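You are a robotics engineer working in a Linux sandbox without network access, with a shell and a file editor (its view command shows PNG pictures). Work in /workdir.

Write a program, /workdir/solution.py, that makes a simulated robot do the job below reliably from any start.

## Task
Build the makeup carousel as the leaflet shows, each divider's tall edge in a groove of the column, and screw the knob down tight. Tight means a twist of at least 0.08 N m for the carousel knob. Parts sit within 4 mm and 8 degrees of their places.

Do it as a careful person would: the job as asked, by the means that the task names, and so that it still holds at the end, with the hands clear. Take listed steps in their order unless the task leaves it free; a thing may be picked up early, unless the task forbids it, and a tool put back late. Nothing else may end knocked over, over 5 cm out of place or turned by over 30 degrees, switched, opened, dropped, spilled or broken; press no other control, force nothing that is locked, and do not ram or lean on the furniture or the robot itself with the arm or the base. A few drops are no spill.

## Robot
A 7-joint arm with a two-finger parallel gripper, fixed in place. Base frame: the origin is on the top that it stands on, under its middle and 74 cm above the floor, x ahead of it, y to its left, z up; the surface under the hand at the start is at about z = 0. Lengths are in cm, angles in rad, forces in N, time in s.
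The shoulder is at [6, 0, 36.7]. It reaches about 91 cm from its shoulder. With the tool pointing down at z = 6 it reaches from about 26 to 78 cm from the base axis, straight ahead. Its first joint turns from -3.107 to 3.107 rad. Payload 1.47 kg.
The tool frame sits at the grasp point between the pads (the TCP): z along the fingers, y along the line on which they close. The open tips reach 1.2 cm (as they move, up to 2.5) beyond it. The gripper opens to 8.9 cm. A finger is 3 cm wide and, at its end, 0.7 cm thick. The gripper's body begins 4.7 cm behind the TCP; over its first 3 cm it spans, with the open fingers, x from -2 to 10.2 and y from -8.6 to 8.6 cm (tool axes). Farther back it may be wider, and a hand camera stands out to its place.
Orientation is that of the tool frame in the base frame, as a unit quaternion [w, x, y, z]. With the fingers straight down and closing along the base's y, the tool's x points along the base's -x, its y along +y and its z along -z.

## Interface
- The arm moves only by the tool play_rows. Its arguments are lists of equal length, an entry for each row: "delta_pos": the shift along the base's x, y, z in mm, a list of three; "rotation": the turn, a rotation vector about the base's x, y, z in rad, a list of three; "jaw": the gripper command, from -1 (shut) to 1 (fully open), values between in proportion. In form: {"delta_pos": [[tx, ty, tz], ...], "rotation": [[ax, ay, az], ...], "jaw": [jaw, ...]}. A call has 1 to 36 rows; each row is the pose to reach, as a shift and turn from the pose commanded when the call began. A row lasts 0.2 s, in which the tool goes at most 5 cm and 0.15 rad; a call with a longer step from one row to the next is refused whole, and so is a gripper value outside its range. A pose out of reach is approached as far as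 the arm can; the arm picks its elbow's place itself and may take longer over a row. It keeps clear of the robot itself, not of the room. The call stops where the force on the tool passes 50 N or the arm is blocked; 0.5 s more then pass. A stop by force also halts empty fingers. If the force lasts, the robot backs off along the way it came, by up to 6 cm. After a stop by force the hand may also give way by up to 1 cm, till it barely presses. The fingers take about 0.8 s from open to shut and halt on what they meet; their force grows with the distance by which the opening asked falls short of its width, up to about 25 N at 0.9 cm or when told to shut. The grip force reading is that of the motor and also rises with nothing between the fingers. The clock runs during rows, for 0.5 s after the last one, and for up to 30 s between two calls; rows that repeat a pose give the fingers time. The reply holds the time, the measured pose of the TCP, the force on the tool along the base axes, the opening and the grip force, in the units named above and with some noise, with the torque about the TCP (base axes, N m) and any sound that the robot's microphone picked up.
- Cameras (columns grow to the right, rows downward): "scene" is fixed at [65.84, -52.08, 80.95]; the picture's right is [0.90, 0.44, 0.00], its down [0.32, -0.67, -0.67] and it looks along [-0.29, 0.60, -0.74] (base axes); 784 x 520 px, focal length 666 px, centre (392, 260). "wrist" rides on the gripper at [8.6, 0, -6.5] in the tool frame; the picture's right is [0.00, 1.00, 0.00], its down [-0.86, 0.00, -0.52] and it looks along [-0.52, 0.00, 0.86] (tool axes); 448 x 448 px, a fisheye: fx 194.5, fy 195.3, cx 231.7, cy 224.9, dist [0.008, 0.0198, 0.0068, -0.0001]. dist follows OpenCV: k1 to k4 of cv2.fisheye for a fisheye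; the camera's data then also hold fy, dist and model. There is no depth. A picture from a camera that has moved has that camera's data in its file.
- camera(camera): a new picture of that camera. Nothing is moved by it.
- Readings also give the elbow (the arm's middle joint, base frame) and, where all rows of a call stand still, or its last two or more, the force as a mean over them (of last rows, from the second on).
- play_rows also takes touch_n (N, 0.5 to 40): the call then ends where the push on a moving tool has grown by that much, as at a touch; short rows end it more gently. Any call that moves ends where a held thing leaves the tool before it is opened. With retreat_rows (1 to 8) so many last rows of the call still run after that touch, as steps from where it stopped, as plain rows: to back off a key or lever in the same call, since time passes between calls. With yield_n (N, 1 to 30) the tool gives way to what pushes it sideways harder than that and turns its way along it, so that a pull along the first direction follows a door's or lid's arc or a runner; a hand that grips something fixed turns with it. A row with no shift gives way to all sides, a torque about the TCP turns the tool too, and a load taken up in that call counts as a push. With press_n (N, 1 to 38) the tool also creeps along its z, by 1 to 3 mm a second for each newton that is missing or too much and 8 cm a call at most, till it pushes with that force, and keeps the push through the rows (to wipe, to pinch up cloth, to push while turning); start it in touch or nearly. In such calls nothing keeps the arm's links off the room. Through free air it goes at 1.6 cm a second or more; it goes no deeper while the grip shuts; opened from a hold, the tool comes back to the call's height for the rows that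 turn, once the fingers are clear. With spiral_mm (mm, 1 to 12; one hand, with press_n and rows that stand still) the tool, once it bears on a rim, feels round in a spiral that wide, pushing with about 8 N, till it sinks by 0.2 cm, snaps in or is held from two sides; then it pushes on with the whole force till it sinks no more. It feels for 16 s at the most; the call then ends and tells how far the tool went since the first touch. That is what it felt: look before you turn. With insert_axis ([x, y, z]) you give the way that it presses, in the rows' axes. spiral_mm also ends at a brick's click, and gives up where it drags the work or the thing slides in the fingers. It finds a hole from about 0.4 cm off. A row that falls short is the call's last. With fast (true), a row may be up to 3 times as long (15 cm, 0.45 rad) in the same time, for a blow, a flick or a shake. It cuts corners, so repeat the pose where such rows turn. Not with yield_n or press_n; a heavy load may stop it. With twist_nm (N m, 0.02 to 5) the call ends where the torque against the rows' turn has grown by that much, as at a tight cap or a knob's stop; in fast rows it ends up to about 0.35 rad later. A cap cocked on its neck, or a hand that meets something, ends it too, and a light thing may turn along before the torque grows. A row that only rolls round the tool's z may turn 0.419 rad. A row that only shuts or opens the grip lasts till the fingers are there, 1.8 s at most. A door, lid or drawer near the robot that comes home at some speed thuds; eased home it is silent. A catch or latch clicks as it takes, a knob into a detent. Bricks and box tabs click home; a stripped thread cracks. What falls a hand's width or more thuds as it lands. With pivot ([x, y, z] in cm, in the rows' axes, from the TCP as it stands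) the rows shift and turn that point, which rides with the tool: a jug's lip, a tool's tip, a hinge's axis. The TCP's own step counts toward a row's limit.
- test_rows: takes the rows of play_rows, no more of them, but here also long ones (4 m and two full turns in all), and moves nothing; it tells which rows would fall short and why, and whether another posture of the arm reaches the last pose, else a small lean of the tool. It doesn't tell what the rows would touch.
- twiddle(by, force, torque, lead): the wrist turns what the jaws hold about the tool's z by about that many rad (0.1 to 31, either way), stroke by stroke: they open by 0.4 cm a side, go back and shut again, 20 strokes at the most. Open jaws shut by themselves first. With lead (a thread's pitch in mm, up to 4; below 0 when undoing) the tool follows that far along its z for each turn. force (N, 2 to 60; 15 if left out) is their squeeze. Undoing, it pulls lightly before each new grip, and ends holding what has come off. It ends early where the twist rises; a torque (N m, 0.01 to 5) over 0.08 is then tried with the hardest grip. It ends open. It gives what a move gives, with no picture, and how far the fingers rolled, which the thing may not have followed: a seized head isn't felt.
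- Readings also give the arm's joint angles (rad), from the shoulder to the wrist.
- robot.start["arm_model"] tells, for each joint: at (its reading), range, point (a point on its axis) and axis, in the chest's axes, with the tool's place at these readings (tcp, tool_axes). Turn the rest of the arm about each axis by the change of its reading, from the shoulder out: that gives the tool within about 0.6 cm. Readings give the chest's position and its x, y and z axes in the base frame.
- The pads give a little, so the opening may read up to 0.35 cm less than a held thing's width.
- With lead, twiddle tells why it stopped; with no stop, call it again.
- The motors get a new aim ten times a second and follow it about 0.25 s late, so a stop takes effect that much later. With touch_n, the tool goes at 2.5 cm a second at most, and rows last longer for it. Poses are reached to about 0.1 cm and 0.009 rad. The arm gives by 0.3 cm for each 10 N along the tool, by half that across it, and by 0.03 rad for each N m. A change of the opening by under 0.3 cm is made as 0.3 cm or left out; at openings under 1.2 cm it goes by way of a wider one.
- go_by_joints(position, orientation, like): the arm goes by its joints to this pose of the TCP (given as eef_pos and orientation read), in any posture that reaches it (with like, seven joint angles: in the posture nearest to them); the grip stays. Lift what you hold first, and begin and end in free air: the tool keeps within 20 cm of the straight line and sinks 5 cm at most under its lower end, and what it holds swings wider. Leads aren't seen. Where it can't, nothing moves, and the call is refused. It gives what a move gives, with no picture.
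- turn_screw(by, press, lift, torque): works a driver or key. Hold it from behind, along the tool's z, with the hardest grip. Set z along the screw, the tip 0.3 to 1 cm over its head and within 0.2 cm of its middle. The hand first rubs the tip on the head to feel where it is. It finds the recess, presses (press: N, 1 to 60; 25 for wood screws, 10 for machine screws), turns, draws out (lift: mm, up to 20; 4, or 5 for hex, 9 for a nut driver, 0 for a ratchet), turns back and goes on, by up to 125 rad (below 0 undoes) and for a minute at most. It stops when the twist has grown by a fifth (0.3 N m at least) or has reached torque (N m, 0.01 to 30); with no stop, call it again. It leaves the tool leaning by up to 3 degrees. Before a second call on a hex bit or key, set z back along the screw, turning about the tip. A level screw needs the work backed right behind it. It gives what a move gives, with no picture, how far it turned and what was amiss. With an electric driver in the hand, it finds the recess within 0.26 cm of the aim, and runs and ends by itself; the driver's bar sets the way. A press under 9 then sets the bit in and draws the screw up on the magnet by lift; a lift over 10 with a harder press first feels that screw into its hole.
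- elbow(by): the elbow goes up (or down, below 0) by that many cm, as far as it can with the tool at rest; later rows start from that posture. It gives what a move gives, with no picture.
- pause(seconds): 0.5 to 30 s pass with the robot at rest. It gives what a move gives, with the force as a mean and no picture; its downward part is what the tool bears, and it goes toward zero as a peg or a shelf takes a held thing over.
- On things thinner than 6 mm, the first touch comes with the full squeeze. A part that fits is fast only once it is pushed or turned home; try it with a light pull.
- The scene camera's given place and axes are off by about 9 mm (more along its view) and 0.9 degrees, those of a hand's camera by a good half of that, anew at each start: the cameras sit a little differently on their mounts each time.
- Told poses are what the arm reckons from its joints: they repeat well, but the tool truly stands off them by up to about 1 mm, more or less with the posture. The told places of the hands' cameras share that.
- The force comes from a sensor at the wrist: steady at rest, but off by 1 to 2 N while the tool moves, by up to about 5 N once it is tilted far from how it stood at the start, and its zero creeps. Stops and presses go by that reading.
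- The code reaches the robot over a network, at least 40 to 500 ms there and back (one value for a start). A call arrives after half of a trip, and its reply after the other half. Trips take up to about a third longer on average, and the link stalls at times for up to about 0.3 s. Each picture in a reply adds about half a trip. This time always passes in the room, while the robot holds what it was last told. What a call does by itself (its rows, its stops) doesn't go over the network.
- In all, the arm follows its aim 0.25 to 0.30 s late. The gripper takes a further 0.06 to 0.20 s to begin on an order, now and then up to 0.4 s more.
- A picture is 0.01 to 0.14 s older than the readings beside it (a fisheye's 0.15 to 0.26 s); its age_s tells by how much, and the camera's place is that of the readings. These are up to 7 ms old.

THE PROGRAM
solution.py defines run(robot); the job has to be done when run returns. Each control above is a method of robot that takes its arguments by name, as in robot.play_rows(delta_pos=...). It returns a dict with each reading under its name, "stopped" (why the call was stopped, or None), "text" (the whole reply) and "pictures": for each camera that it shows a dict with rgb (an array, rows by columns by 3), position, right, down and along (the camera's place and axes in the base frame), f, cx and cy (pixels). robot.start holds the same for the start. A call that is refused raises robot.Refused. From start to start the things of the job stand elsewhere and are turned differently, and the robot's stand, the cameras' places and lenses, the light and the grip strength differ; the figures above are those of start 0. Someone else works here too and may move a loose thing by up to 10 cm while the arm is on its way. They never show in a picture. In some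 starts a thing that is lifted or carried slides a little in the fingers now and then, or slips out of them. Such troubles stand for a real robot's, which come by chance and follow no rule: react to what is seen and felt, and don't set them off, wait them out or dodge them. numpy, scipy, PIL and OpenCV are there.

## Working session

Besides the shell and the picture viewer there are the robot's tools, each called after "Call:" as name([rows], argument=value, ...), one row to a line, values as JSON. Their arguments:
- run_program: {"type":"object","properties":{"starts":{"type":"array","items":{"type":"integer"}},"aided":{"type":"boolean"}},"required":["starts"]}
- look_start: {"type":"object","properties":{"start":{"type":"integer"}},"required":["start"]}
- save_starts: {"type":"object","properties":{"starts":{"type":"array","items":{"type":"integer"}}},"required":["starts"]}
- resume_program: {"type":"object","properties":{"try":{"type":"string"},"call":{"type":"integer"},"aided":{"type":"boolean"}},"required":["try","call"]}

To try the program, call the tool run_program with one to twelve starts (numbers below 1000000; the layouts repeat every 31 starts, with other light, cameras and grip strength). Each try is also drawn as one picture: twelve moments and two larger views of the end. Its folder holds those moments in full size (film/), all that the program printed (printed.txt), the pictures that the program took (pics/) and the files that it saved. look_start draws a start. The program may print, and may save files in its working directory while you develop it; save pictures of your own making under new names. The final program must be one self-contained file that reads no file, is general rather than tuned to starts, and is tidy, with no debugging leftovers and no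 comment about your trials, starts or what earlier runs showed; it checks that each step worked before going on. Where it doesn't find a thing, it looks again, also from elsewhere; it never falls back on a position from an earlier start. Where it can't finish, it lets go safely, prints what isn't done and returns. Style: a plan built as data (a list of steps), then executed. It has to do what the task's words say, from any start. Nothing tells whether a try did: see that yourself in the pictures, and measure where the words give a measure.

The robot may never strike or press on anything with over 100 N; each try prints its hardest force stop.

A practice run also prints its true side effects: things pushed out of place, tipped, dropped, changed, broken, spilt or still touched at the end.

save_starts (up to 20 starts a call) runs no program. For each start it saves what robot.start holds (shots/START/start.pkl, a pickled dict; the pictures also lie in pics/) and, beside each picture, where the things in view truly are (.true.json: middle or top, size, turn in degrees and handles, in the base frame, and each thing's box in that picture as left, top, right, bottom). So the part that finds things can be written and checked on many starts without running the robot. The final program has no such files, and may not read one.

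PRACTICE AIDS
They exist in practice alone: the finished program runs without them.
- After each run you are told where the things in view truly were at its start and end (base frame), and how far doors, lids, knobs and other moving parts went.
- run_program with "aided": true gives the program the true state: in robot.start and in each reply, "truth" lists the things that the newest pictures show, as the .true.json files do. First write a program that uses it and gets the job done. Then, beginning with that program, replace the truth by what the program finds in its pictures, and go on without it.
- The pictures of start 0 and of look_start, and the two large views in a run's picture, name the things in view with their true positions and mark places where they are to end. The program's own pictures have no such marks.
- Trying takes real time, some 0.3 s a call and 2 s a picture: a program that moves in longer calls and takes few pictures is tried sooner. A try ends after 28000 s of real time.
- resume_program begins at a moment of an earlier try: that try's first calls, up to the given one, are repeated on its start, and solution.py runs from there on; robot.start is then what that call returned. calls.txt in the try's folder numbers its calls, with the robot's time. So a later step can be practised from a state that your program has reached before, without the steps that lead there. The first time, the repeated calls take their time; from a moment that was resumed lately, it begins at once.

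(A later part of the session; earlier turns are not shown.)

```bash
cd /workdir && sed -n 520,1060p solution.py
```

```text
            yield points.mean(0), np.arctan2(long_way[1], long_way[0]), len(points) * GRID_STEP ** 2


def round_guesses(views, part, centre, span, base=0.0):
    """Upright poses at the places where a disc of the part's size and colour stands out best."""
    grid, seen = table_map(views, part, centre, span, base + part.height / 2)
    distance = GRID_STEP * np.hypot(*np.mgrid[-32:33, -32:33])
    body = (distance > part.radius - 4.3) & (distance < 0.9 * part.radius)
    border = (distance > part.radius + 1) & (distance < part.radius + 2.5)
    colour = np.ma.masked_where(seen.count(0) < min(2, len(views)), seen.mean(0))
    score = (cv2.filter2D(colour.filled(0), -1, body / body.sum(), borderType=cv2.BORDER_CONSTANT)
             - cv2.filter2D(colour.filled(0.5), -1, border / border.sum()))
    peaks = (score == ndimage.maximum_filter(score, 9)) & (score > 0.25)
    return [Pose([x, y, base]) for x, y, _ in grid[peaks][np.argsort(-score[peaks])[:6]]]


def divider_guesses(views, centre, span):
    for middle, direction, area in blobs(views, DIVIDER, centre, span, 5.0):
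        if area < 25:
            for yaw in (direction, direction + np.pi):
                yield Pose.upright(*middle, SLOT_FLOOR, yaw) @ Pose([-4.1, 0, 0])


def best_matches(views, part, guesses):
    """The guesses, fitted, that look like the part: best first, and one for each place."""
    fitted = [fit_outline(views, part, guess) for guess in guesses]
    matches = []
    for score, pose in sorted(((likeness(views, part, pose), pose) for pose in fitted), key=lambda pair: -pair[0]):
        if score > 0.45 and all(flat(pose(part.middle) - other(part.middle)) > 3 for other in matches):
            matches.append(pose)
    return matches


def find_leaflet(views, centre, span):
    """Finds the leaflet by its lower edge: white behind it, bare table before it and beside it."""
    grid, seen = table_map(views, LEAFLET, centre, span, 1.0)
    white = (seen.mean(0) - 0.5).filled(0).astype(np.float32)
    y, x = GRID_STEP * np.mgrid[-72:73, -72:73]
    best = (-np.inf, None)
    for yaw in np.arange(0, 2 * np.pi, 0.05):
        behind, beside = x * np.cos(yaw) + y * np.sin(yaw), abs(y * np.cos(yaw) - x * np.sin(yaw))
        face = (beside < 20.5) & (behind > 0.5) & (behind < 4)
        front = (beside < 21) & (behind < -0.5) & (behind > -3)
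        ends = (beside > 22) & (beside < 27) & (behind > 0) & (behind < 3)
        kernel = face / face.sum() - 0.6 * front / front.sum() - 0.4 * ends / ends.sum()
        score = cv2.filter2D(white, -1, kernel.astype(np.float32), borderType=cv2.BORDER_CONSTANT)
        if score.max() > best[0]:
            best = (score.max(), Pose.upright(*grid[np.unravel_index(score.argmax(), score.shape)][:2], 0, yaw))
    return best[1] if best[0] > 0.55 else None


def surface(part, count, random):
    """Points spread over a part's hull, and the hull's normals there."""
    hull = ConvexHull(part.corners)
    faces = part.corners[hull.simplices]
    areas = np.linalg.norm(np.cross(faces[:, 1] - faces[:, 0], faces[:, 2] - faces[:, 0]), axis=1)
    chosen = np.searchsorted(np.cumsum(areas), (np.arange(count) + 0.5) / count * areas.sum())
    return np.einsum("nk,nkj->nj", random.dirichlet([1, 1, 1], count), faces[chosen]), hull.equations[chosen, :3]


def rested(part, pose):
    """The pose, laid exactly on the table if the part nearly lies on it with one of its faces."""
    normals = ConvexHull(part.corners).equations[:, :3] @ pose.R.T
    lowest = normals[normals[:, 2].argmin()]
    if lowest[2] < -0.994 and pose(part.corners)[:, 2].min() < 0.5:
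        axes = turn(np.cross(lowest, -UP)) @ pose.R
        pose = Pose(pose(part.middle) - axes @ part.middle, axes)
        return pose.shifted(-UP * pose(part.corners)[:, 2].min())
    return pose.shifted(-UP * min(pose(part.corners)[:, 2].min(), 0))


def end_for_end(part, pose):
    return pose @ Pose(part.height * UP, np.diag([1, -1, -1]))


def fallen_guesses(views, part, seeds, random):
    """Poses of any attitude, bred from the seed points, whose silhouettes cover the most of the part's colour."""
    points, normals = surface(part, 120, random)
    gains = [np.where(view.clear, view.shade(part) - 0.5, 0).astype(np.float32) for view in views]

    def cover(middles, axes):
        placed = (points - part.middle) @ axes.transpose(0, 2, 1) + middles[:, None]
        total = 0
        for view, gain in zip(views, gains):
            sights = placed - view.camera.p
            areas = abs((sights @ axes * normals).sum(2)) / np.linalg.norm(sights, axis=2) ** 3
            total += (cv2.remap(gain, view.pixels(placed).astype(np.float32), None, cv2.INTER_LINEAR) * areas).sum(1)
        return total

    def on_table(middles, axes):
        lowest = (axes[:, 2] @ (part.corners - part.middle).T).min(1) + middles[:, 2]
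        return middles - np.outer(np.minimum(lowest, 0), UP)

    axes = turn(random.normal(0, 2, (len(seeds), 3)))
    middles = on_table(seeds, axes)
    scores = cover(middles, axes)
    for spread in np.geomspace(1, 0.08, 6):
        for _ in range(25):
            tried_axes = turn(random.normal(0, 0.4 * spread, middles.shape)) @ axes
            tried = on_table(middles + random.normal(0, 0.8 * spread, middles.shape), tried_axes)
            tried_scores = cover(tried, tried_axes)
            better = tried_scores > scores
            middles[better], axes[better], scores[better] = tried[better], tried_axes[better], tried_scores[better]
        best = np.argsort(-scores)[:max(len(scores) // 2, 8)]
        middles, axes, scores = middles[best], axes[best], scores[best]
    return [Pose(middle - each @ part.middle, each) for middle, each in zip(middles, axes)]


# ---------------------------------------------------------------- the arm

WRIST_LENGTH, WRIST_OFFSET, WRIST_RADIUS, WRIST_REACH = 24.7, 7.6, 7.5, 64.2
NEAREST_WRIST = 21.5    # from the shoulder's axis
MAX_TWIST = 2.9         # of the tool's x from the direction away from the base


def twist_of(tool):
    return wrap(tool.yaw - bearing(tool.p))


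def wrist_of(tool):
    return tool([0, 0, -WRIST_LENGTH])


def wrist_joint(tool):
    """Where the forearm ends, with the wrist bent toward the shoulder."""
    to_shoulder, along = SHOULDER - wrist_of(tool), tool.R[:, 2]
    return wrist_of(tool) + WRIST_OFFSET * unit(to_shoulder - (to_shoulder @ along) * along)


def lean_of(tool):
    return np.arctan2(flat(tool.R[:, 2]), -tool.R[2, 2])


def overreach(tool):
    """How far a pose lies outside the arm's range: above 0 too far out, below 0 too near."""
    too_far = np.linalg.norm(wrist_joint(tool) - SHOULDER) - WRIST_REACH
    return max(too_far, 0) + min(flat(wrist_of(tool) - SHOULDER) - NEAREST_WRIST, 0)


def within_reach(tool):
    for _ in range(4):
        tool = tool.shifted(-overreach(tool) * heading(bearing(tool.p)))
    return tool


def plumb(tool):
    return within_reach(Pose(tool.p, pointing_down(tool.yaw)))


def blend(start, goal, share):
    return Pose(start.p + share * (goal.p - start.p), turn(share * turn_between(start.R, goal.R)) @ start.R)


def eased(distance, angle, step):
    """Shares of a way, one for each row, that start and end gently."""
    count = int(np.ceil(1.6 * max(distance / step, angle / 0.135, 0.6)))
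    return (1 - np.cos(np.pi * np.arange(1, count + 1) / count)) / 2


def line(start, goal, step):
    angle = np.linalg.norm(turn_between(start.R, goal.R))
    return [blend(start, goal, share) for share in eased(np.linalg.norm(goal.p - start.p), angle, step)]


def crossing(start, goal, height, step):
    """A level way from over one pose to over another that keeps the last joint within its range."""
    twists = np.array([twist_of(start), twist_of(goal)])
    leans = [Pose(axes=turn(-UP * pose.yaw) @ pose.R) for pose in (start, goal)]
    nearest = min(flat(start.p - SHOULDER), flat(goal.p - SHOULDER), 30)
    swing = abs(twists[1] - twists[0]) + 1.3 * abs(wrap(bearing(goal.p) - bearing(start.p)))
    swing += np.linalg.norm(turn_between(leans[0].R, leans[1].R))
    poses = []
    for share in [0, *eased(1.2 * flat(goal.p - start.p), swing, step)]:
        point = start.p + share * (goal.p - start.p)
        point += heading(bearing(point)) * max(nearest - flat(point - SHOULDER), 0)
        axes = turn(UP * (bearing(point) + np.interp(share, [0, 1], twists))) @ blend(*leans, share).R
        poses.append(within_reach(Pose(point, axes).at_height(height)))
    return poses


class Arm:
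    """The robot's controls in terms of poses. Rows count from the commanded pose, which is tracked."""

    def __init__(self, robot):
        self.robot = robot
        self.reading = robot.start
        self.aim = self.pose
        self.jaw = 1.0
        self.mount = np.zeros(6)
        self.told_camera = self.pose.inverse() @ self.view(robot.start).told

    @property
    def pose(self):
        w, x, y, z = self.reading["orientation"]
        return Pose(self.reading["eef_pos"], Rotation.from_quat([x, y, z, w]).as_matrix())

    @property
    def width(self):
        return self.reading["width"]

    @property
    def force(self):
        return np.array(self.reading["wrist_force"])

    @property
    def camera(self):
        """Where the camera sits in the tool's frame."""
        return self.told_camera.nudged(self.mount).p

    @property
    def elbow_swing(self):
        """How far the elbow has wandered sideways from the line to the wrist."""
        return abs((self.reading["elbow"] - SHOULDER) @ heading(bearing(wrist_of(self.pose)) + np.pi / 2))

    @property
    def wrist_flipped(self):
        """Whether the wrist is bent away from the shoulder."""
        joint = self.pose(-WRIST_OFFSET * heading(-self.reading["joint angles"][6]) - WRIST_LENGTH * UP)
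        return np.linalg.norm(joint - wrist_joint(self.pose)) > 1.55 * WRIST_OFFSET

    def look(self):
        self.play([self.aim])
        return self.view(self.robot.camera(camera="wrist"))

    def view(self, reply):
        return View(reply["pictures"]["wrist"], self.pose, self.width, self.mount)

    def play(self, poses, **options):
        """Runs through the poses, one a row; tells whether the tool got to the last one."""
        while poses:
            turns = [turn_between(self.aim.R, pose.R) for pose in poses[:36]]
            turns = list(itertools.takewhile(lambda vector: np.linalg.norm(vector) < 3, turns))
            batch, poses = poses[:len(turns)], poses[len(turns):]
            self.reading = self.robot.play_rows(
                delta_pos=[(10 * (pose.p - self.aim.p)).tolist() for pose in batch],
                rotation=[vector.tolist() for vector in turns], jaw=[self.jaw] * len(batch), **options)
            self.aim = batch[-1]
            if self.reading["stopped"] or np.linalg.norm(self.pose.p - self.aim.p) > 1:
                self.take_over(self.reading)
                return False
        return True

    def move(self, goal, step=3.0):
        if not self.play(line(self.aim, goal, step)):
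            raise Trouble(f"the arm was stopped ({self.reading['stopped'] or 'out of reach'})")
        if np.linalg.norm(self.pose.p - self.aim.p) > 0.2:      # a press has left the commanded pose elsewhere
            self.aim = self.pose

    def feel(self, shift, force, step=0.4):
        """Goes straight on until it meets that force; tells whether it did."""
        start, goal = self.aim, self.aim.shifted(shift)
        count = int(np.ceil(np.linalg.norm(shift) / step))
        if self.play([blend(start, goal, (row + 1) / count) for row in range(count)], touch_n=force):
            return False
        on_line = blend(start, goal, (self.pose.p - start.p) @ shift / (shift @ shift))
        if np.linalg.norm(on_line.p - self.pose.p) < 0.3:
            self.aim = on_line
        return True

    def press(self, force):
        """Pushes down, giving way sideways, until the tool sinks no more."""
        for _ in range(5):
            before = self.pose.p[2]
            self.play([self.aim] * 12, press_n=force, yield_n=2, insert_axis=[0, 0, -1])
            self.aim = self.pose
            if self.pose.p[2] > before - 0.4:
                return

    def settle(self, point, target, axes, tolerance=0.025):
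        """Brings a point of the tool's frame over a target more exactly than one move does."""
        goal = Pose(target - axes @ point, axes)
        self.move(goal, 1.5)
        for _ in range(8):
            error = (target - self.pose(point)) * [1, 1, 0]
            if flat(error) < tolerance:
                return
            goal = goal.shifted(0.4 * error)
            self.play([goal.shifted(0.3 * UP), goal])

    def open_to(self, width):
        self.jaw = float(np.clip(width / 4.45 - 1, -1, 1))
        self.play([self.aim])

    def jump(self, goal):
        """Goes by the joints, ending with the elbow straight over the line to the wrist."""
        x, y, z, w = Rotation.from_matrix(goal.R).as_quat()
        posture = [bearing(wrist_of(goal)), 0, 0, 2, 0, 1.2, -twist_of(goal)]
        self.take_over(self.robot.go_by_joints(position=goal.p.tolist(), orientation=[w, x, y, z], like=posture))

    def twiddle(self, **options):
        """Turns what lies between the fingers; tells whether the twist rose to the torque asked for."""
        self.take_over(self.robot.twiddle(**options))
        self.jaw = float(np.clip(self.width / 4.45 - 1, -1, 1))
        return "twist" in (self.reading["stopped"] or "")

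    def take_over(self, reading):
        """Goes on from where a call has left the tool."""
        self.reading = reading
        self.aim = self.pose
        if "left the tool" in (reading["stopped"] or ""):
            raise Slipped("it slipped out of the fingers")


# ---------------------------------------------------------------- what stands where

def outside(excess):
    return np.linalg.norm(np.maximum(excess, 0), axis=-1) + np.minimum(excess.max(-1), 0)


def box_gaps(points, low, high):
    return outside(np.maximum(low - points, points - high))


def cylinder_gaps(points, radius, height):
    return outside(np.c_[np.hypot(points[:, 0], points[:, 1]) - radius, abs(points[:, 2] - height / 2) - height / 2])


@dataclass(eq=False)
class Thing:
    part: Part
    pose: Pose
    verified: bool = False      # whether a search has found it again at the very same place

    @property
    def middle(self):
        return self.pose(self.part.middle)

    @property
    def corners(self):
        return self.pose(self.part.corners)

    @property
    def standing(self):
        return self.pose.R[2, 2] > 1 - 1e-9

    @property
    def slotted(self):
        """Whether this is a divider that stands in its block."""
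        return self.part is DIVIDER and self.standing and self.pose.p[2] > SLOT_FLOOR / 2

    def gaps(self, points):
        """The distance of each point from this thing, below 0 inside it."""
        local, part = self.pose.inverse()(points), self.part
        if part is DIVIDER:
            sides = ConvexHull(part.corners[:, [0, 2]]).equations
            return outside(np.c_[(local[:, [0, 2]] @ sides[:, :2].T + sides[:, 2]).max(1), abs(local[:, 1]) - 0.2])
        if not part.radius:
            return box_gaps(local, part.corners.min(0), part.corners.max(0))
        solid = cylinder_gaps(local, part.corners[:, 0].max(), part.height)
        if part.colour != "white":
            return solid
        return np.maximum(solid, -cylinder_gaps(local - 0.4 * UP, part.radius - 0.3, 20))


class Room:
    """The things that the hand has to keep clear of."""

    def __init__(self):
        self.leaflet = None
        self.foot = None
        self.block = []
        self.loose = []
        self.built = []     # with poses relative to the foot
        self.places = [np.zeros(2)]     # where things have been seen to stand: there is table between them

    def carousel(self):
        return [Thing(FOOT, self.foot)] + [Thing(thing.part, self.foot @ thing.pose) for thing in self.built]

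    def add(self, thing):
        self.loose.append(thing)
        self.places.append(thing.middle[:2])
        if thing.slotted:
            self.block.append(Thing(BLOCK, thing.pose))

    def fixture_gaps(self, points):
        """Distances from the robot's stand, the leaflet and the wall behind it."""
        gaps = [box_gaps(points, [-14.3, -13.3, 6.8], [14.3, 22.3, 10.2]), cylinder_gaps(points - [6, 0, 0], 8, 45)]
        if self.leaflet is not None:
            behind, beside, height = self.leaflet.inverse()(points).T
            gaps += [outside(np.c_[0.45 * height - 0.89 * behind, abs(beside) - 21, height - 26.5]), 21 - behind]
        return np.min(gaps, axis=0)

    def gaps(self, points, without=()):
        """Distances from everything but the things named; FOOT stands for the whole carousel."""
        gaps = [self.fixture_gaps(points)]
        things = [thing for thing in self.loose + self.block if thing not in without]
        if self.foot is not None and FOOT not in without:
            gaps.append(cylinder_gaps(points - self.foot.p, 0.8, ROD_TIP.height))
            things += self.carousel()
        gaps += [thing.gaps(points) - 0.4 * (thing.part is DIVIDER) for thing in things]    # or it slips between points
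        return np.min(gaps, axis=0)

    def clearance(self, points, without=()):
        return self.gaps(points, without).min()

    def suits_arm(self, tool):
        """Whether the arm reaches the pose and, where the tool leans, keeps its wrist off everything."""
        if overreach(tool) or abs(twist_of(tool)) > MAX_TWIST:
            return False
        joint = wrist_joint(tool)
        return lean_of(tool) < 0.5 or min(self.clearance(joint[None]), joint[2]) > WRIST_RADIUS

    def beyond(self, point):
        """How far a point lies outside the part of the table that is known to be there."""
        return max((ConvexHull(self.places, qhull_options="QJ").equations @ np.r_[point[:2], 1]).max(), 0)

    def has_space_for(self, part, pose):
        """Rules out drawings on the leaflet, and pieces of the robot or of other things."""
        others = [thing for thing in self.loose if thing.part is part] + [FOOT] * (part is FOOT)
        return self.clearance(pose([part.middle]), others) > (0.3 if part.colour == "pink" else 1.0)

    def blank_out(self, view, part, point):
        """The view without the things that could be taken for the part, or could hide it at that point."""
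        things = self.loose + self.block + self.carousel()[bool(self.built):]
        reach = np.linalg.norm(point - view.camera.p) - 1.5
        blanked = [thing for thing in things if thing.part.colour == part.colour
                   or thing.part is not LARGE_DISH and np.linalg.norm(thing.middle - view.camera.p) < reach]
        bodies = [thing.corners for thing in blanked]
        if self.leaflet is not None:
            face = np.linspace(np.linspace(*LEAFLET.corners[:2], 7), np.linspace(*LEAFLET.corners[:1:-1], 7), 5)
            bodies += [self.leaflet(face[i:i + 2, j:j + 2].reshape(-1, 3)) for i in range(4) for j in range(6)]
        return view.without(bodies, [thing.corners for thing in things if thing.part is SMALL_DISH and thing not in blanked])


# ---------------------------------------------------------------- moving about and finding things

SURVEY_HEIGHT, SIGHT_HEIGHT = 40.0, 18.5
CLEAR_HEIGHT = ROD_TIP.height + 1.6     # the hand travels above this
CARRY_HEIGHT = CLEAR_HEIGHT + 1.0       # and what it holds above this
COUNTS = {LARGE_DISH: 1, COLUMN: 1, DIVIDER: 3, SMALL_DISH: 1, KNOB: 1}


class Scout:
    """Moves the hand about the table and keeps track of what stands where."""

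    def __init__(self, robot):
        self.arm = Arm(robot)
        self.room = Room()
        self.held = None    # with its pose in the tool's frame
        self.random = np.random.default_rng(0)
        scene = robot.start["pictures"]["scene"]
        self.workplace = scene["position"] - np.array(scene["along"]) * scene["position"][2] / scene["along"][2]

    # -- moving

    def body(self):
        points = hand_points(self.arm.width)
        return points if self.held is None else np.vstack([points, self.held.corners])

    def lifted(self, tool):
        """The pose, raised until the hand and its load are above everything that stands on the table."""
        lack = CLEAR_HEIGHT - tool(self.body())[:, 2].min()
        if self.held is not None:
            lack = max(lack, CARRY_HEIGHT - tool(self.held.corners)[:, 2].min())
        return tool.shifted(max(lack, 0) * UP)

    def cross(self, goal):
        """Up, across at the lowest height that is clear, and down to the goal; tells whether it got there."""
        arm, body, step = self.arm, self.body(), 4.0 if self.held is None else 3.0
        stages = [arm.aim, goal]
        if max(map(lean_of, stages)) > 0.5 and abs(twist_of(goal) - twist_of(arm.aim)) > 0.4:
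            stages[1:1] = map(plumb, stages[:])     # turning a leaning tool would flip the wrist
        lowest = max(self.lifted(pose).p[2] for pose in stages)
        for height in np.arange(lowest, max(lowest + 1, 46), 2.5):
            way = [pose for leg in zip(stages, stages[1:]) for pose in crossing(*leg, height, step)]
            if min(self.room.clearance(pose(body)) for pose in way) > 1.2:
                break
        rise = line(arm.aim, way[0], step) if way[0].p[2] > arm.aim.p[2] + 0.1 else []
        descent = line(way[-1], goal, step) if np.linalg.norm(way[-1].p - goal.p) > 0.01 else []
        arrived = arm.play(rise + way + descent)
        if arm.reading["stopped"]:
            raise Trouble(f"the arm was stopped on its way ({arm.reading['stopped']})")
        return arrived

    def straighten_arm(self, goal):
        """Brings the elbow back over the line to the wrist, high up in free air short of the goal."""
        gate = self.lifted(plumb(goal) if lean_of(goal) > 0.5 else goal).shifted(6 * UP)
        gate = self.free_pose(gate.shifted(heading(bearing(gate.p)) * (40 - flat(wrist_of(gate) - SHOULDER))))
        self.cross(gate)
        with contextlib.suppress(self.arm.robot.Refused):
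            self.arm.jump(gate)

    def travel(self, goal):
        """Goes over everything to above the goal, and feels its way down from there."""
        arm, goal = self.arm, within_reach(goal)
        above = within_reach(self.lifted(goal))
        cramped = flat(wrist_of(goal) - SHOULDER) < 29
        swing = arm.elbow_swing + 10 * np.linalg.norm(turn_between(arm.aim.R, goal.R)) * cramped
        if swing > (7 if cramped else 16 if self.held is None else 24):
            self.straighten_arm(above)
        if not self.cross(above) or arm.wrist_flipped:
            self.straighten_arm(above)
            if not self.cross(above):
                raise Trouble("the arm does not get there")
        if above.p[2] > goal.p[2] + 0.05 and arm.feel(goal.p - above.p, 5, 0.5):
            raise Trouble("the hand met something on its way down")

    def free_pose(self, pose):
        """The pose, brought within reach and raised until the hand is clear there."""
        body, pose = self.body(), self.lifted(pose)
        while self.room.clearance(within_reach(pose)(body)) < 1.2 and pose.p[2] < SURVEY_HEIGHT:
            pose = pose.shifted(UP)
        return within_reach(pose)

    def sight_pose(self, point, axes, height=SIGHT_HEIGHT):
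        """The tool's pose with the camera straight over the point, or as nearly so as keeps it well in view."""
        tool = Pose(point - axes @ self.arm.camera, axes).at_height(height)
        sight = axes @ np.clip(axes[2] / axes[2, 2], [-0.52, -0.3, 1], [0.2, 0.3, 1])
        return self.free_pose(tool.shifted(sight * [1, 1, 0] * (tool(self.arm.camera) - point)[2] / sight[2]))

    def look_from(self, pose):
        self.travel(pose)
        return self.arm.look()

    # -- finding

    def twists(self):
        return np.array([2.1, 0, -2.1]) * np.copysign(1, twist_of(self.arm.aim))

    def station(self, point, height):
        away = np.clip(flat(point - SHOULDER), 34, 50 if self.room.leaflet is None else 64)
        return (SHOULDER + away * heading(bearing(point))) * [1, 1, 0] + UP * height

    def survey(self, point, height=SURVEY_HEIGHT):
        """Three views from round a point."""
        centre = self.station(point, height)
        yaws = bearing(centre) + self.twists()
        return [self.look_from(self.free_pose(Pose(centre + 4 * heading(yaw), pointing_down(yaw)))) for yaw in yaws]

    def stations(self):
        """Places from which to look over the table, the likeliest first."""
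        centre = self.station(self.workplace, 0)
        outward, sideways = heading(bearing(centre)), heading(bearing(centre) + np.pi / 2)
        return [centre + 18 * shift for shift in (0, sideways - outward / 2, -sideways - outward / 2, outward)]

    def spot(self, views, part, span=55, base=0.0):
        """Poses at which these views show the part standing."""
        centre = np.mean([view.tool.p for view in views], axis=0)
        guesses = divider_guesses(views, centre, span) if part is DIVIDER else round_guesses(views, part, centre, span, base)
        return [pose for pose in best_matches(views, part, guesses) if base or self.room.has_space_for(part, pose)]
```

```bash
cd /workdir && sed -n 1060,1500p solution.py
```

```text
    def spot_dividers(self, views):
        """From afar they merge into one pink patch, so that patch gets a survey of its own."""
        centre = np.mean([view.tool.p for view in views], axis=0)
        patches = sorted(blobs(views, DIVIDER, centre, 55, 5.0), key=lambda blob: -blob[2])
        points = [np.r_[middle, 0] for middle, _, _ in patches]
        points = [point for point in points if self.room.has_space_for(DIVIDER, Pose(point))]
        if not points:
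            return []
        near = np.mean([point for point in points if flat(point - points[0]) < 13], axis=0)
        return self.spot(self.survey(near, 26), DIVIDER, 25)

    def missing(self):
        known = [thing.part for thing in self.room.loose + self.room.built]
        return [part for part, count in COUNTS.items() if known.count(part) < count]

    def take_stock(self, views):
        """Enters those of the missing parts that the views show."""
        for part in self.missing():
            for pose in (self.spot_dividers(views) if part is DIVIDER else self.spot(views, part))[:COUNTS[part]]:
                if all(flat(pose(part.middle) - thing.middle) > 3 for thing in self.room.loose):
                    self.room.add(Thing(part, pose))

    def get_bearings(self):
        """Finds the leaflet and the foot, calibrates the camera over the foot and finds the other parts."""
        arm, room = self.arm, self.room
        arm.move(arm.aim.at_height(SURVEY_HEIGHT), 4)
        first = self.station(self.workplace, SURVEY_HEIGHT)
        self.cross(Pose(first, turn(UP * (bearing(first) - bearing(arm.aim.p))) @ arm.aim.R))
        yaw = bearing(first) + self.twists()[0]
        arm.jump(Pose(first + 4 * heading(yaw), pointing_down(yaw)))
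        for station in self.stations()[:1] + self.stations():
            arm.mount = np.zeros(6)
            views = self.survey(station)
            room.leaflet = room.leaflet or find_leaflet(views, station, 60)
            feet = self.spot(views, FOOT)
            if feet and self.calibrate(views, feet[0]):
                break
        else:
            raise Trouble("the foot was not found")
        room.places.append(room.foot.p[:2])
        self.take_stock(views)
        for station in [room.foot.p, *self.stations()[1:]]:
            if self.missing():
                self.take_stock(self.survey(station))

    def calibrate(self, views, foot):
        """Works out the camera's mount from the foot, its rod and the dishes; tells whether all agrees."""
        arm, room = self.arm, self.room
        room.foot = foot
        marks = [(FOOT, foot)] + [(part, pose) for part in (LARGE_DISH, SMALL_DISH) for pose in self.spot(views, part)[:1]]
        axes = [pointing_down(bearing(foot.p) + twist) for twist in self.twists()]
        middling = [self.look_from(self.sight_pose(foot.p - 5 * axes[0][:, 0], axes[0], 30)),
                    self.look_from(self.sight_pose(foot.p + 3 * axes[0][:, 0], axes[0], 21))]
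        seen = views + middling
        marks = [(*mark, seen) for mark in marks]
        arm.mount, (room.foot, *_), _ = calibrate(seen, marks, arm.mount, (14, 8, 4, 2, 1.5), 0.3)
        close = [self.look_from(self.sight_pose(room.foot.p, each)) for each in axes]
        marks = [(FOOT, room.foot, middling + close), (ROD_TIP, room.foot, close)]
        arm.mount, (room.foot, _), share = calibrate(seen + close, marks, arm.mount, (3, 2, 1.5), 1.0)
        views += middling
        return share > 0.7 and min(likeness([view], FOOT, room.foot) for view in close) > 0.6

    def spot_fallen(self, views, part, centre, span):
        """(likeness, pose) of the best match for the part, standing or not, that is no other known thing."""
        views = [self.room.blank_out(view, part, centre) for view in views]
        step = span / 45
        points = np.mgrid[-span:span:step, -span:span:step, 0.3:15:step].reshape(3, -1).T + centre * [1, 1, 0]
        seen = np.ma.masked_invalid([view.sample(view.shade(part), points) for view in views])
        points = points[(seen.mean(0).filled(0) > 0.8) & (seen.count(0) >= 2)]
        points = points[self.room.fixture_gaps(points) > 0.3]
        if not len(points):
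            return 0.0, None
        guesses = fallen_guesses(views, part, self.random.choice(points, 320), self.random)
        standing = self.spot(views, part, span + 8)
        poses = [fit_outline(views, part, guess, TUMBLING, (4, 2, 2)) for guess in guesses + standing]
        matches = [(likeness(views, part, pose) + 0.03 * (pose in standing), pose) for pose in poses + standing]
        return max(matches, key=lambda match: match[0])

    def search(self, part, last_seen):
        """Looks for a lost part: first round where it was last seen, then all over the table."""
        self.arm.open_to(8.9)
        for station in [last_seen, *self.stations()]:
            score, pose = self.spot_fallen(self.survey(station, 36), part, np.r_[station[:2], 15], 45)
            if score > 0.3:
                middle = pose(part.middle)
                score, pose = self.spot_fallen(self.survey(middle, 22 + middle[2] / 2), part, middle, 12)
                if score > 0.5:
                    pose = end_for_end(part, pose) if part is COLUMN and pose.R[2, 2] < 0 else pose     # its ends are alike
                    return Thing(part, pose if pose.R[2, 2] == 1 else rested(part, pose))
        raise Trouble(f"the {part.name} was not found")

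    def examine(self, view, thing):
        """The thing's exact pose from a view from above, or None if it isn't there any more."""
        pose = fit_outline([view], thing.part, thing.pose)
        if likeness([view], thing.part, pose) < 0.5:
            return None
        if thing.part is DIVIDER or not thing.standing:
            return pose
        if thing.part is COLUMN:
            exact, share = fit_column(view, pose)
        else:
            exact, share = fit_rim(view, thing.part, pose, FLOATING[:3] if thing.part.colour == "white" else SLIDING)
        return exact.at_height(pose.p[2]) if share > 0.6 and abs(exact.p[2] - pose.p[2]) < 0.6 else None

    def is_unmoved(self, view, thing):
        """Whether a view from close by, at a slant, shows the thing at its place."""
        part = thing.part
        pose = fit_outline([view], part, thing.pose)
        if part.colour == "white" and thing.standing:       # a dish's outer wall may lie in the shade, unlike its rim
            pose = fit_rim(view, part, pose)[0]
        return flat(pose(part.middle) - thing.middle) < 0.5 and likeness([view], part, thing.pose) > 0.3


# ---------------------------------------------------------------- taking and putting down

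PAD = 1.4                                   # from the TCP to the middle of the shut pads
PITCHES = np.arange(-20, 20) * np.pi / 20
ALL_ROUND = np.arange(28) * np.pi / 14
LEANING = 0.17                              # of a divider that is stood against the large dish


@dataclass(eq=False)
class Grip:
    """A way to hold a part. The tool's yaws are in the part's frame, and the pads' middle turns with them."""
    part: Part
    yaws: list
    pads: tuple
    opening: float
    width: float
    builds: bool = True     # whether the part can be built in from this grip

    def tool(self, yaw, pitch):
        axes = pointing_down(0, pitch)
        return Pose.upright(0, 0, 0, yaw) @ Pose(self.pads - (PAD - finger_retreat(self.width)) * axes[:, 2], axes)

    @property
    def advance(self):
        """How far the fingertips move ahead as they close."""
        return finger_retreat(self.opening) - finger_retreat(self.width)


GRIPS = [
    Grip(LARGE_DISH, ALL_ROUND, (0, 9.35, 1.7), 2.4, 0.44),
    Grip(LARGE_DISH, ALL_ROUND, (0, -9.35, 1.7), 2.4, 0.44),
    Grip(COLUMN, ALL_ROUND, (0, 0, 8.1), 5.6, 3.96),
    Grip(COLUMN, ALL_ROUND, (0, 0, 1.9), 5.6, 3.96),
    Grip(DIVIDER, [np.pi], (-3.6, 0, 7.0), 2.2, 0.40),
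    Grip(DIVIDER, [0], (3.6, 0, 7.0), 2.2, 0.40, builds=False),
    Grip(DIVIDER, [np.pi / 2], (0, -4.1, 3.8), 8.9, 8.2, builds=False),
    Grip(DIVIDER, [-np.pi / 2], (0, 4.1, 3.8), 8.9, 8.2, builds=False),
    Grip(SMALL_DISH, ALL_ROUND, (0, 5.95, 1.7), 2.4, 0.56),
    Grip(SMALL_DISH, ALL_ROUND, (0, -5.95, 1.7), 2.4, 0.56),
    Grip(KNOB, ALL_ROUND, (0, 0, 2.3), 4.4, 2.96),
]


@dataclass(eq=False)
class Grasp:
    """A grip on a thing as it lies."""
    grip: Grip
    tool: Pose              # in the part's frame
    pitch: float            # of the tool when the part is upright
    final: bool = False     # whether the part is built in from it, or put down first
    grazing: bool = False   # whether the fingertips go right down to what the part lies on


def way_out(tool):
    """The steepest direction in which the open fingers leave a part."""
    return unit(UP - tool.R[2, 1] * tool.R[:, 1])


def putting_pitch(grasp):
    """The tool's pitch for putting the part down: upright if the hand allows it, else on its side, or None."""
    corners, hand = grasp.tool.inverse()(grasp.grip.part.corners), hand_points(grasp.grip.width)
    for quarter in (0, 1, -1) if grasp.grip.width > 1 else (0,):
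        pitch = wrap(grasp.pitch + quarter * np.pi / 2)
        true_pitch = pitch - LEANING * (grasp.grip.width > 8 and not quarter)
        up = pointing_down(0, true_pitch)[2]
        if -0.8 < true_pitch < 1.3 and (hand @ up).min() > (corners @ up).min() - 0.35 * abs(quarter):
            return pitch
    return None


class Handler(Scout):
    """Takes things, keeps track of them in the hand and puts them down."""

    def __init__(self, robot):
        super().__init__(robot)
        self.grasp = None
        self.misses = 0             # failed attempts at the present step
        self.block_leeway = 4.0     # how far the dividers' block may still be moved

    # -- choosing a grasp

    def conceivable_grasps(self, thing):
        """(cost, grasp) for all that the arm can reach, cheapest first."""
        options = []
        for grip in (grip for grip in GRIPS if grip.part is thing.part):
            for yaw, pitch in itertools.product(grip.yaws, PITCHES):
                grasp = Grasp(grip, grip.tool(yaw, pitch), pitch)
                tool = thing.pose @ grasp.tool
                if lean_of(tool) > 1.0 or not self.room.suits_arm(tool) or overreach(tool.shifted(4 * UP)):
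                    continue
                if thing.part.colour == "gold":     # its place in the hand is seen by its top, which must face the camera
                    grasp.final = thing.standing and abs(pitch) < 0.35
                else:
                    grasp.final = grip.builds and abs(pitch) < 0.5
                chance = self.random.uniform(0, 0.3 * self.misses)
                options.append((0.1 * abs(twist_of(tool)) + 3 * lean_of(tool) + 4 * (not grasp.final) + chance, grasp))
        return sorted(options, key=lambda option: option[0])

    def fit_fingers(self, thing, grasp):
        """Draws a grasp back until the fingertips are free; tells whether they still reach the part."""
        tool = thing.pose @ grasp.tool
        back, tip = way_out(tool), finger_points(grasp.grip.opening)[0] + grasp.grip.advance * UP
        tips = tool(np.vstack([tip, tip * [1, -1, 1]]))
        depth = ((tool([0, 0, PAD - finger_retreat(grasp.grip.width)]) - tips) @ back).max()
        for rise in np.arange(0, depth, 0.05):
            points = tips + rise * back
            if min(self.room.clearance(points, [thing]), thing.gaps(points).min() - 0.15, points[:, 2].min()) > 0.07:
                grasp.tool = thing.pose.inverse() @ tool.shifted(rise * back)
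                grasp.grazing = depth - rise < 0.5
                return not grasp.grazing or grasp.grip.width > 8
        return False

    def choose_grasp(self, thing):
        """The grasp that gets on with the job best and leaves the hand the most room, or None."""
        best, best_score = None, -np.inf
        for cost, grasp in self.conceivable_grasps(thing):
            if 3 - cost < best_score:
                break
            if not self.fit_fingers(thing, grasp):
                continue
            tool, hand = thing.pose @ grasp.tool, hand_points(grasp.grip.opening)
            points = np.vstack([tool(hand) + rise * way_out(tool) for rise in (0, 2, 4, 8)])
            room = self.room.clearance(points, [thing])
            own = thing.gaps(points) - np.tile(np.where(hand[:, 2] < -4, 0.7, 0.1), 4)
            pitch = grasp.pitch if grasp.final else putting_pitch(grasp)
            if pitch is not None and min(room, own.min(), points[:, 2].min()) > 0.05:
                score = min(room, 3) - 0.5 / (room + 0.1) - cost - 5 * (abs(pitch - grasp.pitch) > 1) - 0.5 * abs(pitch)
                if score > best_score:
                    best, best_score = grasp, score
        return best

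    # -- taking

    def loose(self, part):
        """The loose parts of that kind, fallen ones first, then the nearest; one on the carousel comes alone."""
        room = self.room
        if all(thing.part is not part for thing in room.loose):
            room.add(self.search(part, room.foot.p))
        things = sorted((thing for thing in room.loose if thing.part is part),
                        key=lambda thing: (thing.standing, thing.pose.p[2], flat(thing.middle - SHOULDER)))
        return [thing for thing in things if flat(thing.middle - room.foot.p) < 11] or things

    def find_again(self, thing):
        self.room.loose.remove(thing)
        found = self.search(thing.part, thing.middle)
        found.verified = flat(found.middle - thing.middle) < 0.5
        self.room.add(found)

    def expect(self, thing, seen):
        if not seen:
            self.find_again(thing)
            raise Trouble(f"the {thing.part.name} was no longer where it had been")

    def take(self, part):
        """Ends with the part held so that it can be built in."""
        for _ in range(5):
            if self.held is not None and not self.grasp.final:
                self.put_down()
            if self.held is None:
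                things = self.loose(part)
                if not any(map(self.pick_up, things)) and not any(map(self.drag, things)):
                    self.find_again(things[0])
                    break
            if self.held is not None and self.grasp.final:
                return
        raise Trouble(f"no way was found to take the {part.name}")

    def pick_up(self, thing):
        """Makes sure of the thing's place from right above, grips it and lifts it; tells whether there is a grasp."""
        arm, part, grasp = self.arm, thing.part, self.choose_grasp(thing)
        if grasp is None:
            return False
        tool = thing.pose @ grasp.tool
        arm.open_to(grasp.grip.opening)
        view = self.look_from(self.sight_pose(thing.middle, tool.R))
        pose = self.examine(view, thing)
        self.expect(thing, pose is not None)
        if part is KNOB and knob_reversed(view, pose):
            thing.pose = rested(part, end_for_end(part, pose))
            raise Trouble("the knob lies the other way round")
        if part.radius and thing.standing:
            grasp.tool = Pose(axes=pose.R.T @ thing.pose.R) @ grasp.tool
        thing.pose, tool = pose, pose @ grasp.tool
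        back = way_out(tool)
        view = self.look_from(tool.shifted(back * (((thing.corners - tool.p) @ back).max() + 4.6)))
        self.expect(thing, thing.verified or self.is_unmoved(view, thing))
        self.close_on(thing, grasp)
        if thing.slotted:
            self.pull_block(thing)
        arm.move(arm.aim.shifted(2.2 * back), 0.6)
        self.draw_out()
        return True

    def close_on(self, thing, grasp):
        arm, part, tool = self.arm, thing.part, thing.pose @ grasp.tool
        back = way_out(tool)
        if arm.feel(tool.p + back * grasp.grazing * 0.6 - arm.aim.p, 4):
            raise Trouble(f"the fingers met something on the way to the {part.name}")
        if grasp.grazing and arm.feel(-1.3 * back, 3, 0.08):
            arm.move(arm.aim.shifted(back * (grasp.grip.advance + 0.05)))
        arm.open_to(0)
        if abs(arm.width - grasp.grip.width) > 0.25:
            raise Trouble(f"the fingers did not close on the {part.name}")
        error = np.r_[tool.inverse()(arm.pose.p), turn_between(tool.R, arm.pose.R) @ tool.R]
        self.room.loose.remove(thing)
        self.held, self.grasp = Thing(part, grasp.tool.nudged(error * [1, 0, 1, 0, 1, 0]).inverse()), grasp

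    def pull_block(self, handle):
        """Draws the block a little nearer by the gripped divider if another one stands just out of reach."""
        arm, room = self.arm, self.room
        others = [thing for thing in room.loose if thing.slotted]
        nearer = handle.pose.R[:, 1] * np.sign((SHOULDER - handle.middle) @ handle.pose.R[:, 1])

        def reached(distance):
            shifted = [Thing(DIVIDER, thing.pose.shifted(distance * nearer)) for thing in others]
            return all(any(grasp.final for _, grasp in self.conceivable_grasps(thing)) for thing in shifted)

        distance = next((each for each in np.arange(0, self.block_leeway + 0.5, 0.2) if reached(each - 0.5)), 0)
        distance = min(distance, self.block_leeway)
        corners = np.vstack([thing.corners for thing in room.block + [handle]]) + distance * nearer
        if distance > 0.1 and room.clearance(corners, room.block + others) > 0.5:
            start = arm.pose.p
            arm.feel(distance * nearer, 6, 0.2)
            self.block_leeway -= distance
            for thing in room.block + others:
                thing.pose = thing.pose.shifted((arm.pose.p - start) * [1, 1, 0])

    def draw_out(self):
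        """Moves a part that lay under something sideways until the way up is free."""
        start, body = self.arm.aim, self.body()
        for distance, angle in itertools.product(np.arange(0, 14, 1.5), np.arange(0, 2 * np.pi, np.pi / 8)):
            goal = start.shifted(distance * heading(angle))
            rising = min(self.room.fixture_gaps(goal.shifted(rise * UP)(body)).min() for rise in range(2, 12, 2))
            if rising > min(1.2, 0.8 + distance) and not overreach(goal) and (
                    not distance or min(self.room.clearance(pose(body)) for pose in line(start, goal, 2)) > 0.3):
                return self.arm.move(goal, 1.5) if distance else None

    # -- dragging what can't be gripped where it lies

    def touches(self, thing):
        """Free poses of the shut hand with its fingertips on top of the thing, the best first."""
        hand, options = hand_points(0), []
        for offset in [np.zeros(3)] + [3 * heading(angle) for angle in ALL_ROUND[::4]]:
            plumb_line = (thing.middle + offset) * [1, 1, 0] + np.outer(np.arange(16, 0, -0.1), UP)
            for point, twist, pitch in itertools.product(plumb_line[thing.gaps(plumb_line) < 0][:1],
                                                         np.arange(-2.5, 2.6, 0.5), (0, -0.4, 0.4, -0.8, 0.8)):
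                axes = pointing_down(bearing(point) + twist, pitch)
                tool = Pose(point - axes @ [0, 0, 2.45] + UP * (0.3 + 1.5 * abs(pitch)), axes)
                room = self.room.suits_arm(tool) and min(
                    self.room.clearance(tool(hand) + rise * UP, [thing]) for rise in (0, 4, 8))
                if room > 0.5 and tool(hand)[:, 2].min() > 0:
                    cost = 2 * abs(pitch) + 0.5 * flat(offset) + self.random.uniform(0, 0.2 + 0.3 * self.misses)
                    options.append((cost - min(room, 2), tool))
        return [tool for _, tool in sorted(options, key=lambda option: option[0])]

    def drags(self, thing):
        """Shifts that bring the thing into the open and scrape along few others, the best first."""
        room, points = self.room, thing.pose(surface(thing.part, 100, self.random)[0]) + 0.5 * UP
        points = np.vstack([points[::8], points * [1, 1, 0] + UP * points[:, 2].max()])    # it can climb what it lies on

        def score(shift):
            end = (thing.middle + shift) * [1, 1, 0]
            swept = np.vstack([points + share * shift for share in np.linspace(0.1, 1, 12)])
            scraped = np.mean(room.gaps(swept, [thing]) < 0.4) * flat(shift)
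            awkward = max(abs(flat(end - SHOULDER) - 46) - 16, 0) + room.beyond(end)
            space = room.clearance(end + np.outer([1, 4, 8], UP), [thing])
            return min(space, 11) - 15 * scraped - 0.6 * awkward - 0.1 * flat(shift)

        shifts = sorted((far * heading(angle) for far in (5, 10, 15) for angle in ALL_ROUND), key=score, reverse=True)
        return shifts[:20]

    def drag(self, thing):
        """Slides a thing into the open under the shut fingertips; tells whether there is a way to."""
        arm, hand, touches = self.arm, hand_points(0), self.touches(thing)[:25]
        for shift, tool in itertools.product(self.drags(thing), touches):
            way = [tool.shifted(share * shift) for share in (1, 0.5, 0.75, 0.25)]
            if all(self.room.suits_arm(pose) and self.room.clearance(pose(hand), [thing]) > 0.3 for pose in way):
                break
        else:
            return False
        arm.open_to(0)
        self.travel(tool.shifted(1.5 * UP))
        if arm.feel(-4 * UP, 3, 0.2):
            arm.play(line(arm.aim, arm.aim.shifted(shift), 0.75), press_n=5, touch_n=15, insert_axis=[0, 0, -1])
            arm.aim = arm.pose
        arm.move(self.lifted(arm.aim), 2)
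        self.find_again(thing)
        return True

    # -- holding

    def check_grip(self):
        if abs(self.arm.width - self.grasp.grip.width) > 0.35:
            raise Slipped("it slipped out of the fingers")

    def held_height(self):
        return self.arm.pose(self.held.pose.p)[2]

    # -- putting down

    def free_spot(self, pitch):
        """The tool's pose that rests the held part on a bare patch of the table, within easy reach."""
        room, body = self.room, self.body()
        rest = -(self.held.corners @ pointing_down(0, pitch)[2]).min()
        best, best_score = None, 0
        for away, angle, twist in itertools.product(range(30, 56, 3), np.arange(-1.2, 1.2, 0.08), (-1.2, 1.2)):
            angle += bearing(room.foot.p)
            tool = Pose(SHOULDER + away * heading(angle), pointing_down(angle + twist, pitch)).at_height(rest)
            thing = Thing(self.held.part, tool @ self.held.pose)
            beyond = room.beyond(thing.middle)
            space = min(room.clearance(thing.corners), 9) - 0.5 * beyond - self.random.uniform(0, 0.3 * self.misses)
            if beyond < 4 and space + 4 > best_score and room.suits_arm(tool):
                hand = min(room.clearance(tool.shifted(rise * UP)(body)) for rise in (0, 5, 10))
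                score = space + min(hand, 4) - (thing.part is DIVIDER) * max(abs(wrap(thing.pose.yaw + np.pi - angle)) - 2, 0)
                if hand > 1 and score > best_score:
                    best, best_score = tool, score
        if best is None:
            raise Trouble(f"there is no room to put the {self.held.part.name} down")
        return best

    def leaning_spot(self):
        """A divider's pose on the table, leaning on the large dish, that the hand gets to and can take it from."""
        room, hand, options = self.room, hand_points(self.grasp.grip.opening), []
        for angle, side in itertools.product(np.arange(0, 2 * np.pi, 0.12), (1, -1)):
            outward = heading(angle)
            axes = turn(LEANING * np.cross(outward, UP)) @ turn(UP * (angle + side * np.pi / 2))
            away = LARGE_DISH.radius + (SEATS[LARGE_DISH] + LARGE_DISH.height) * np.tan(LEANING) + 0.3
```

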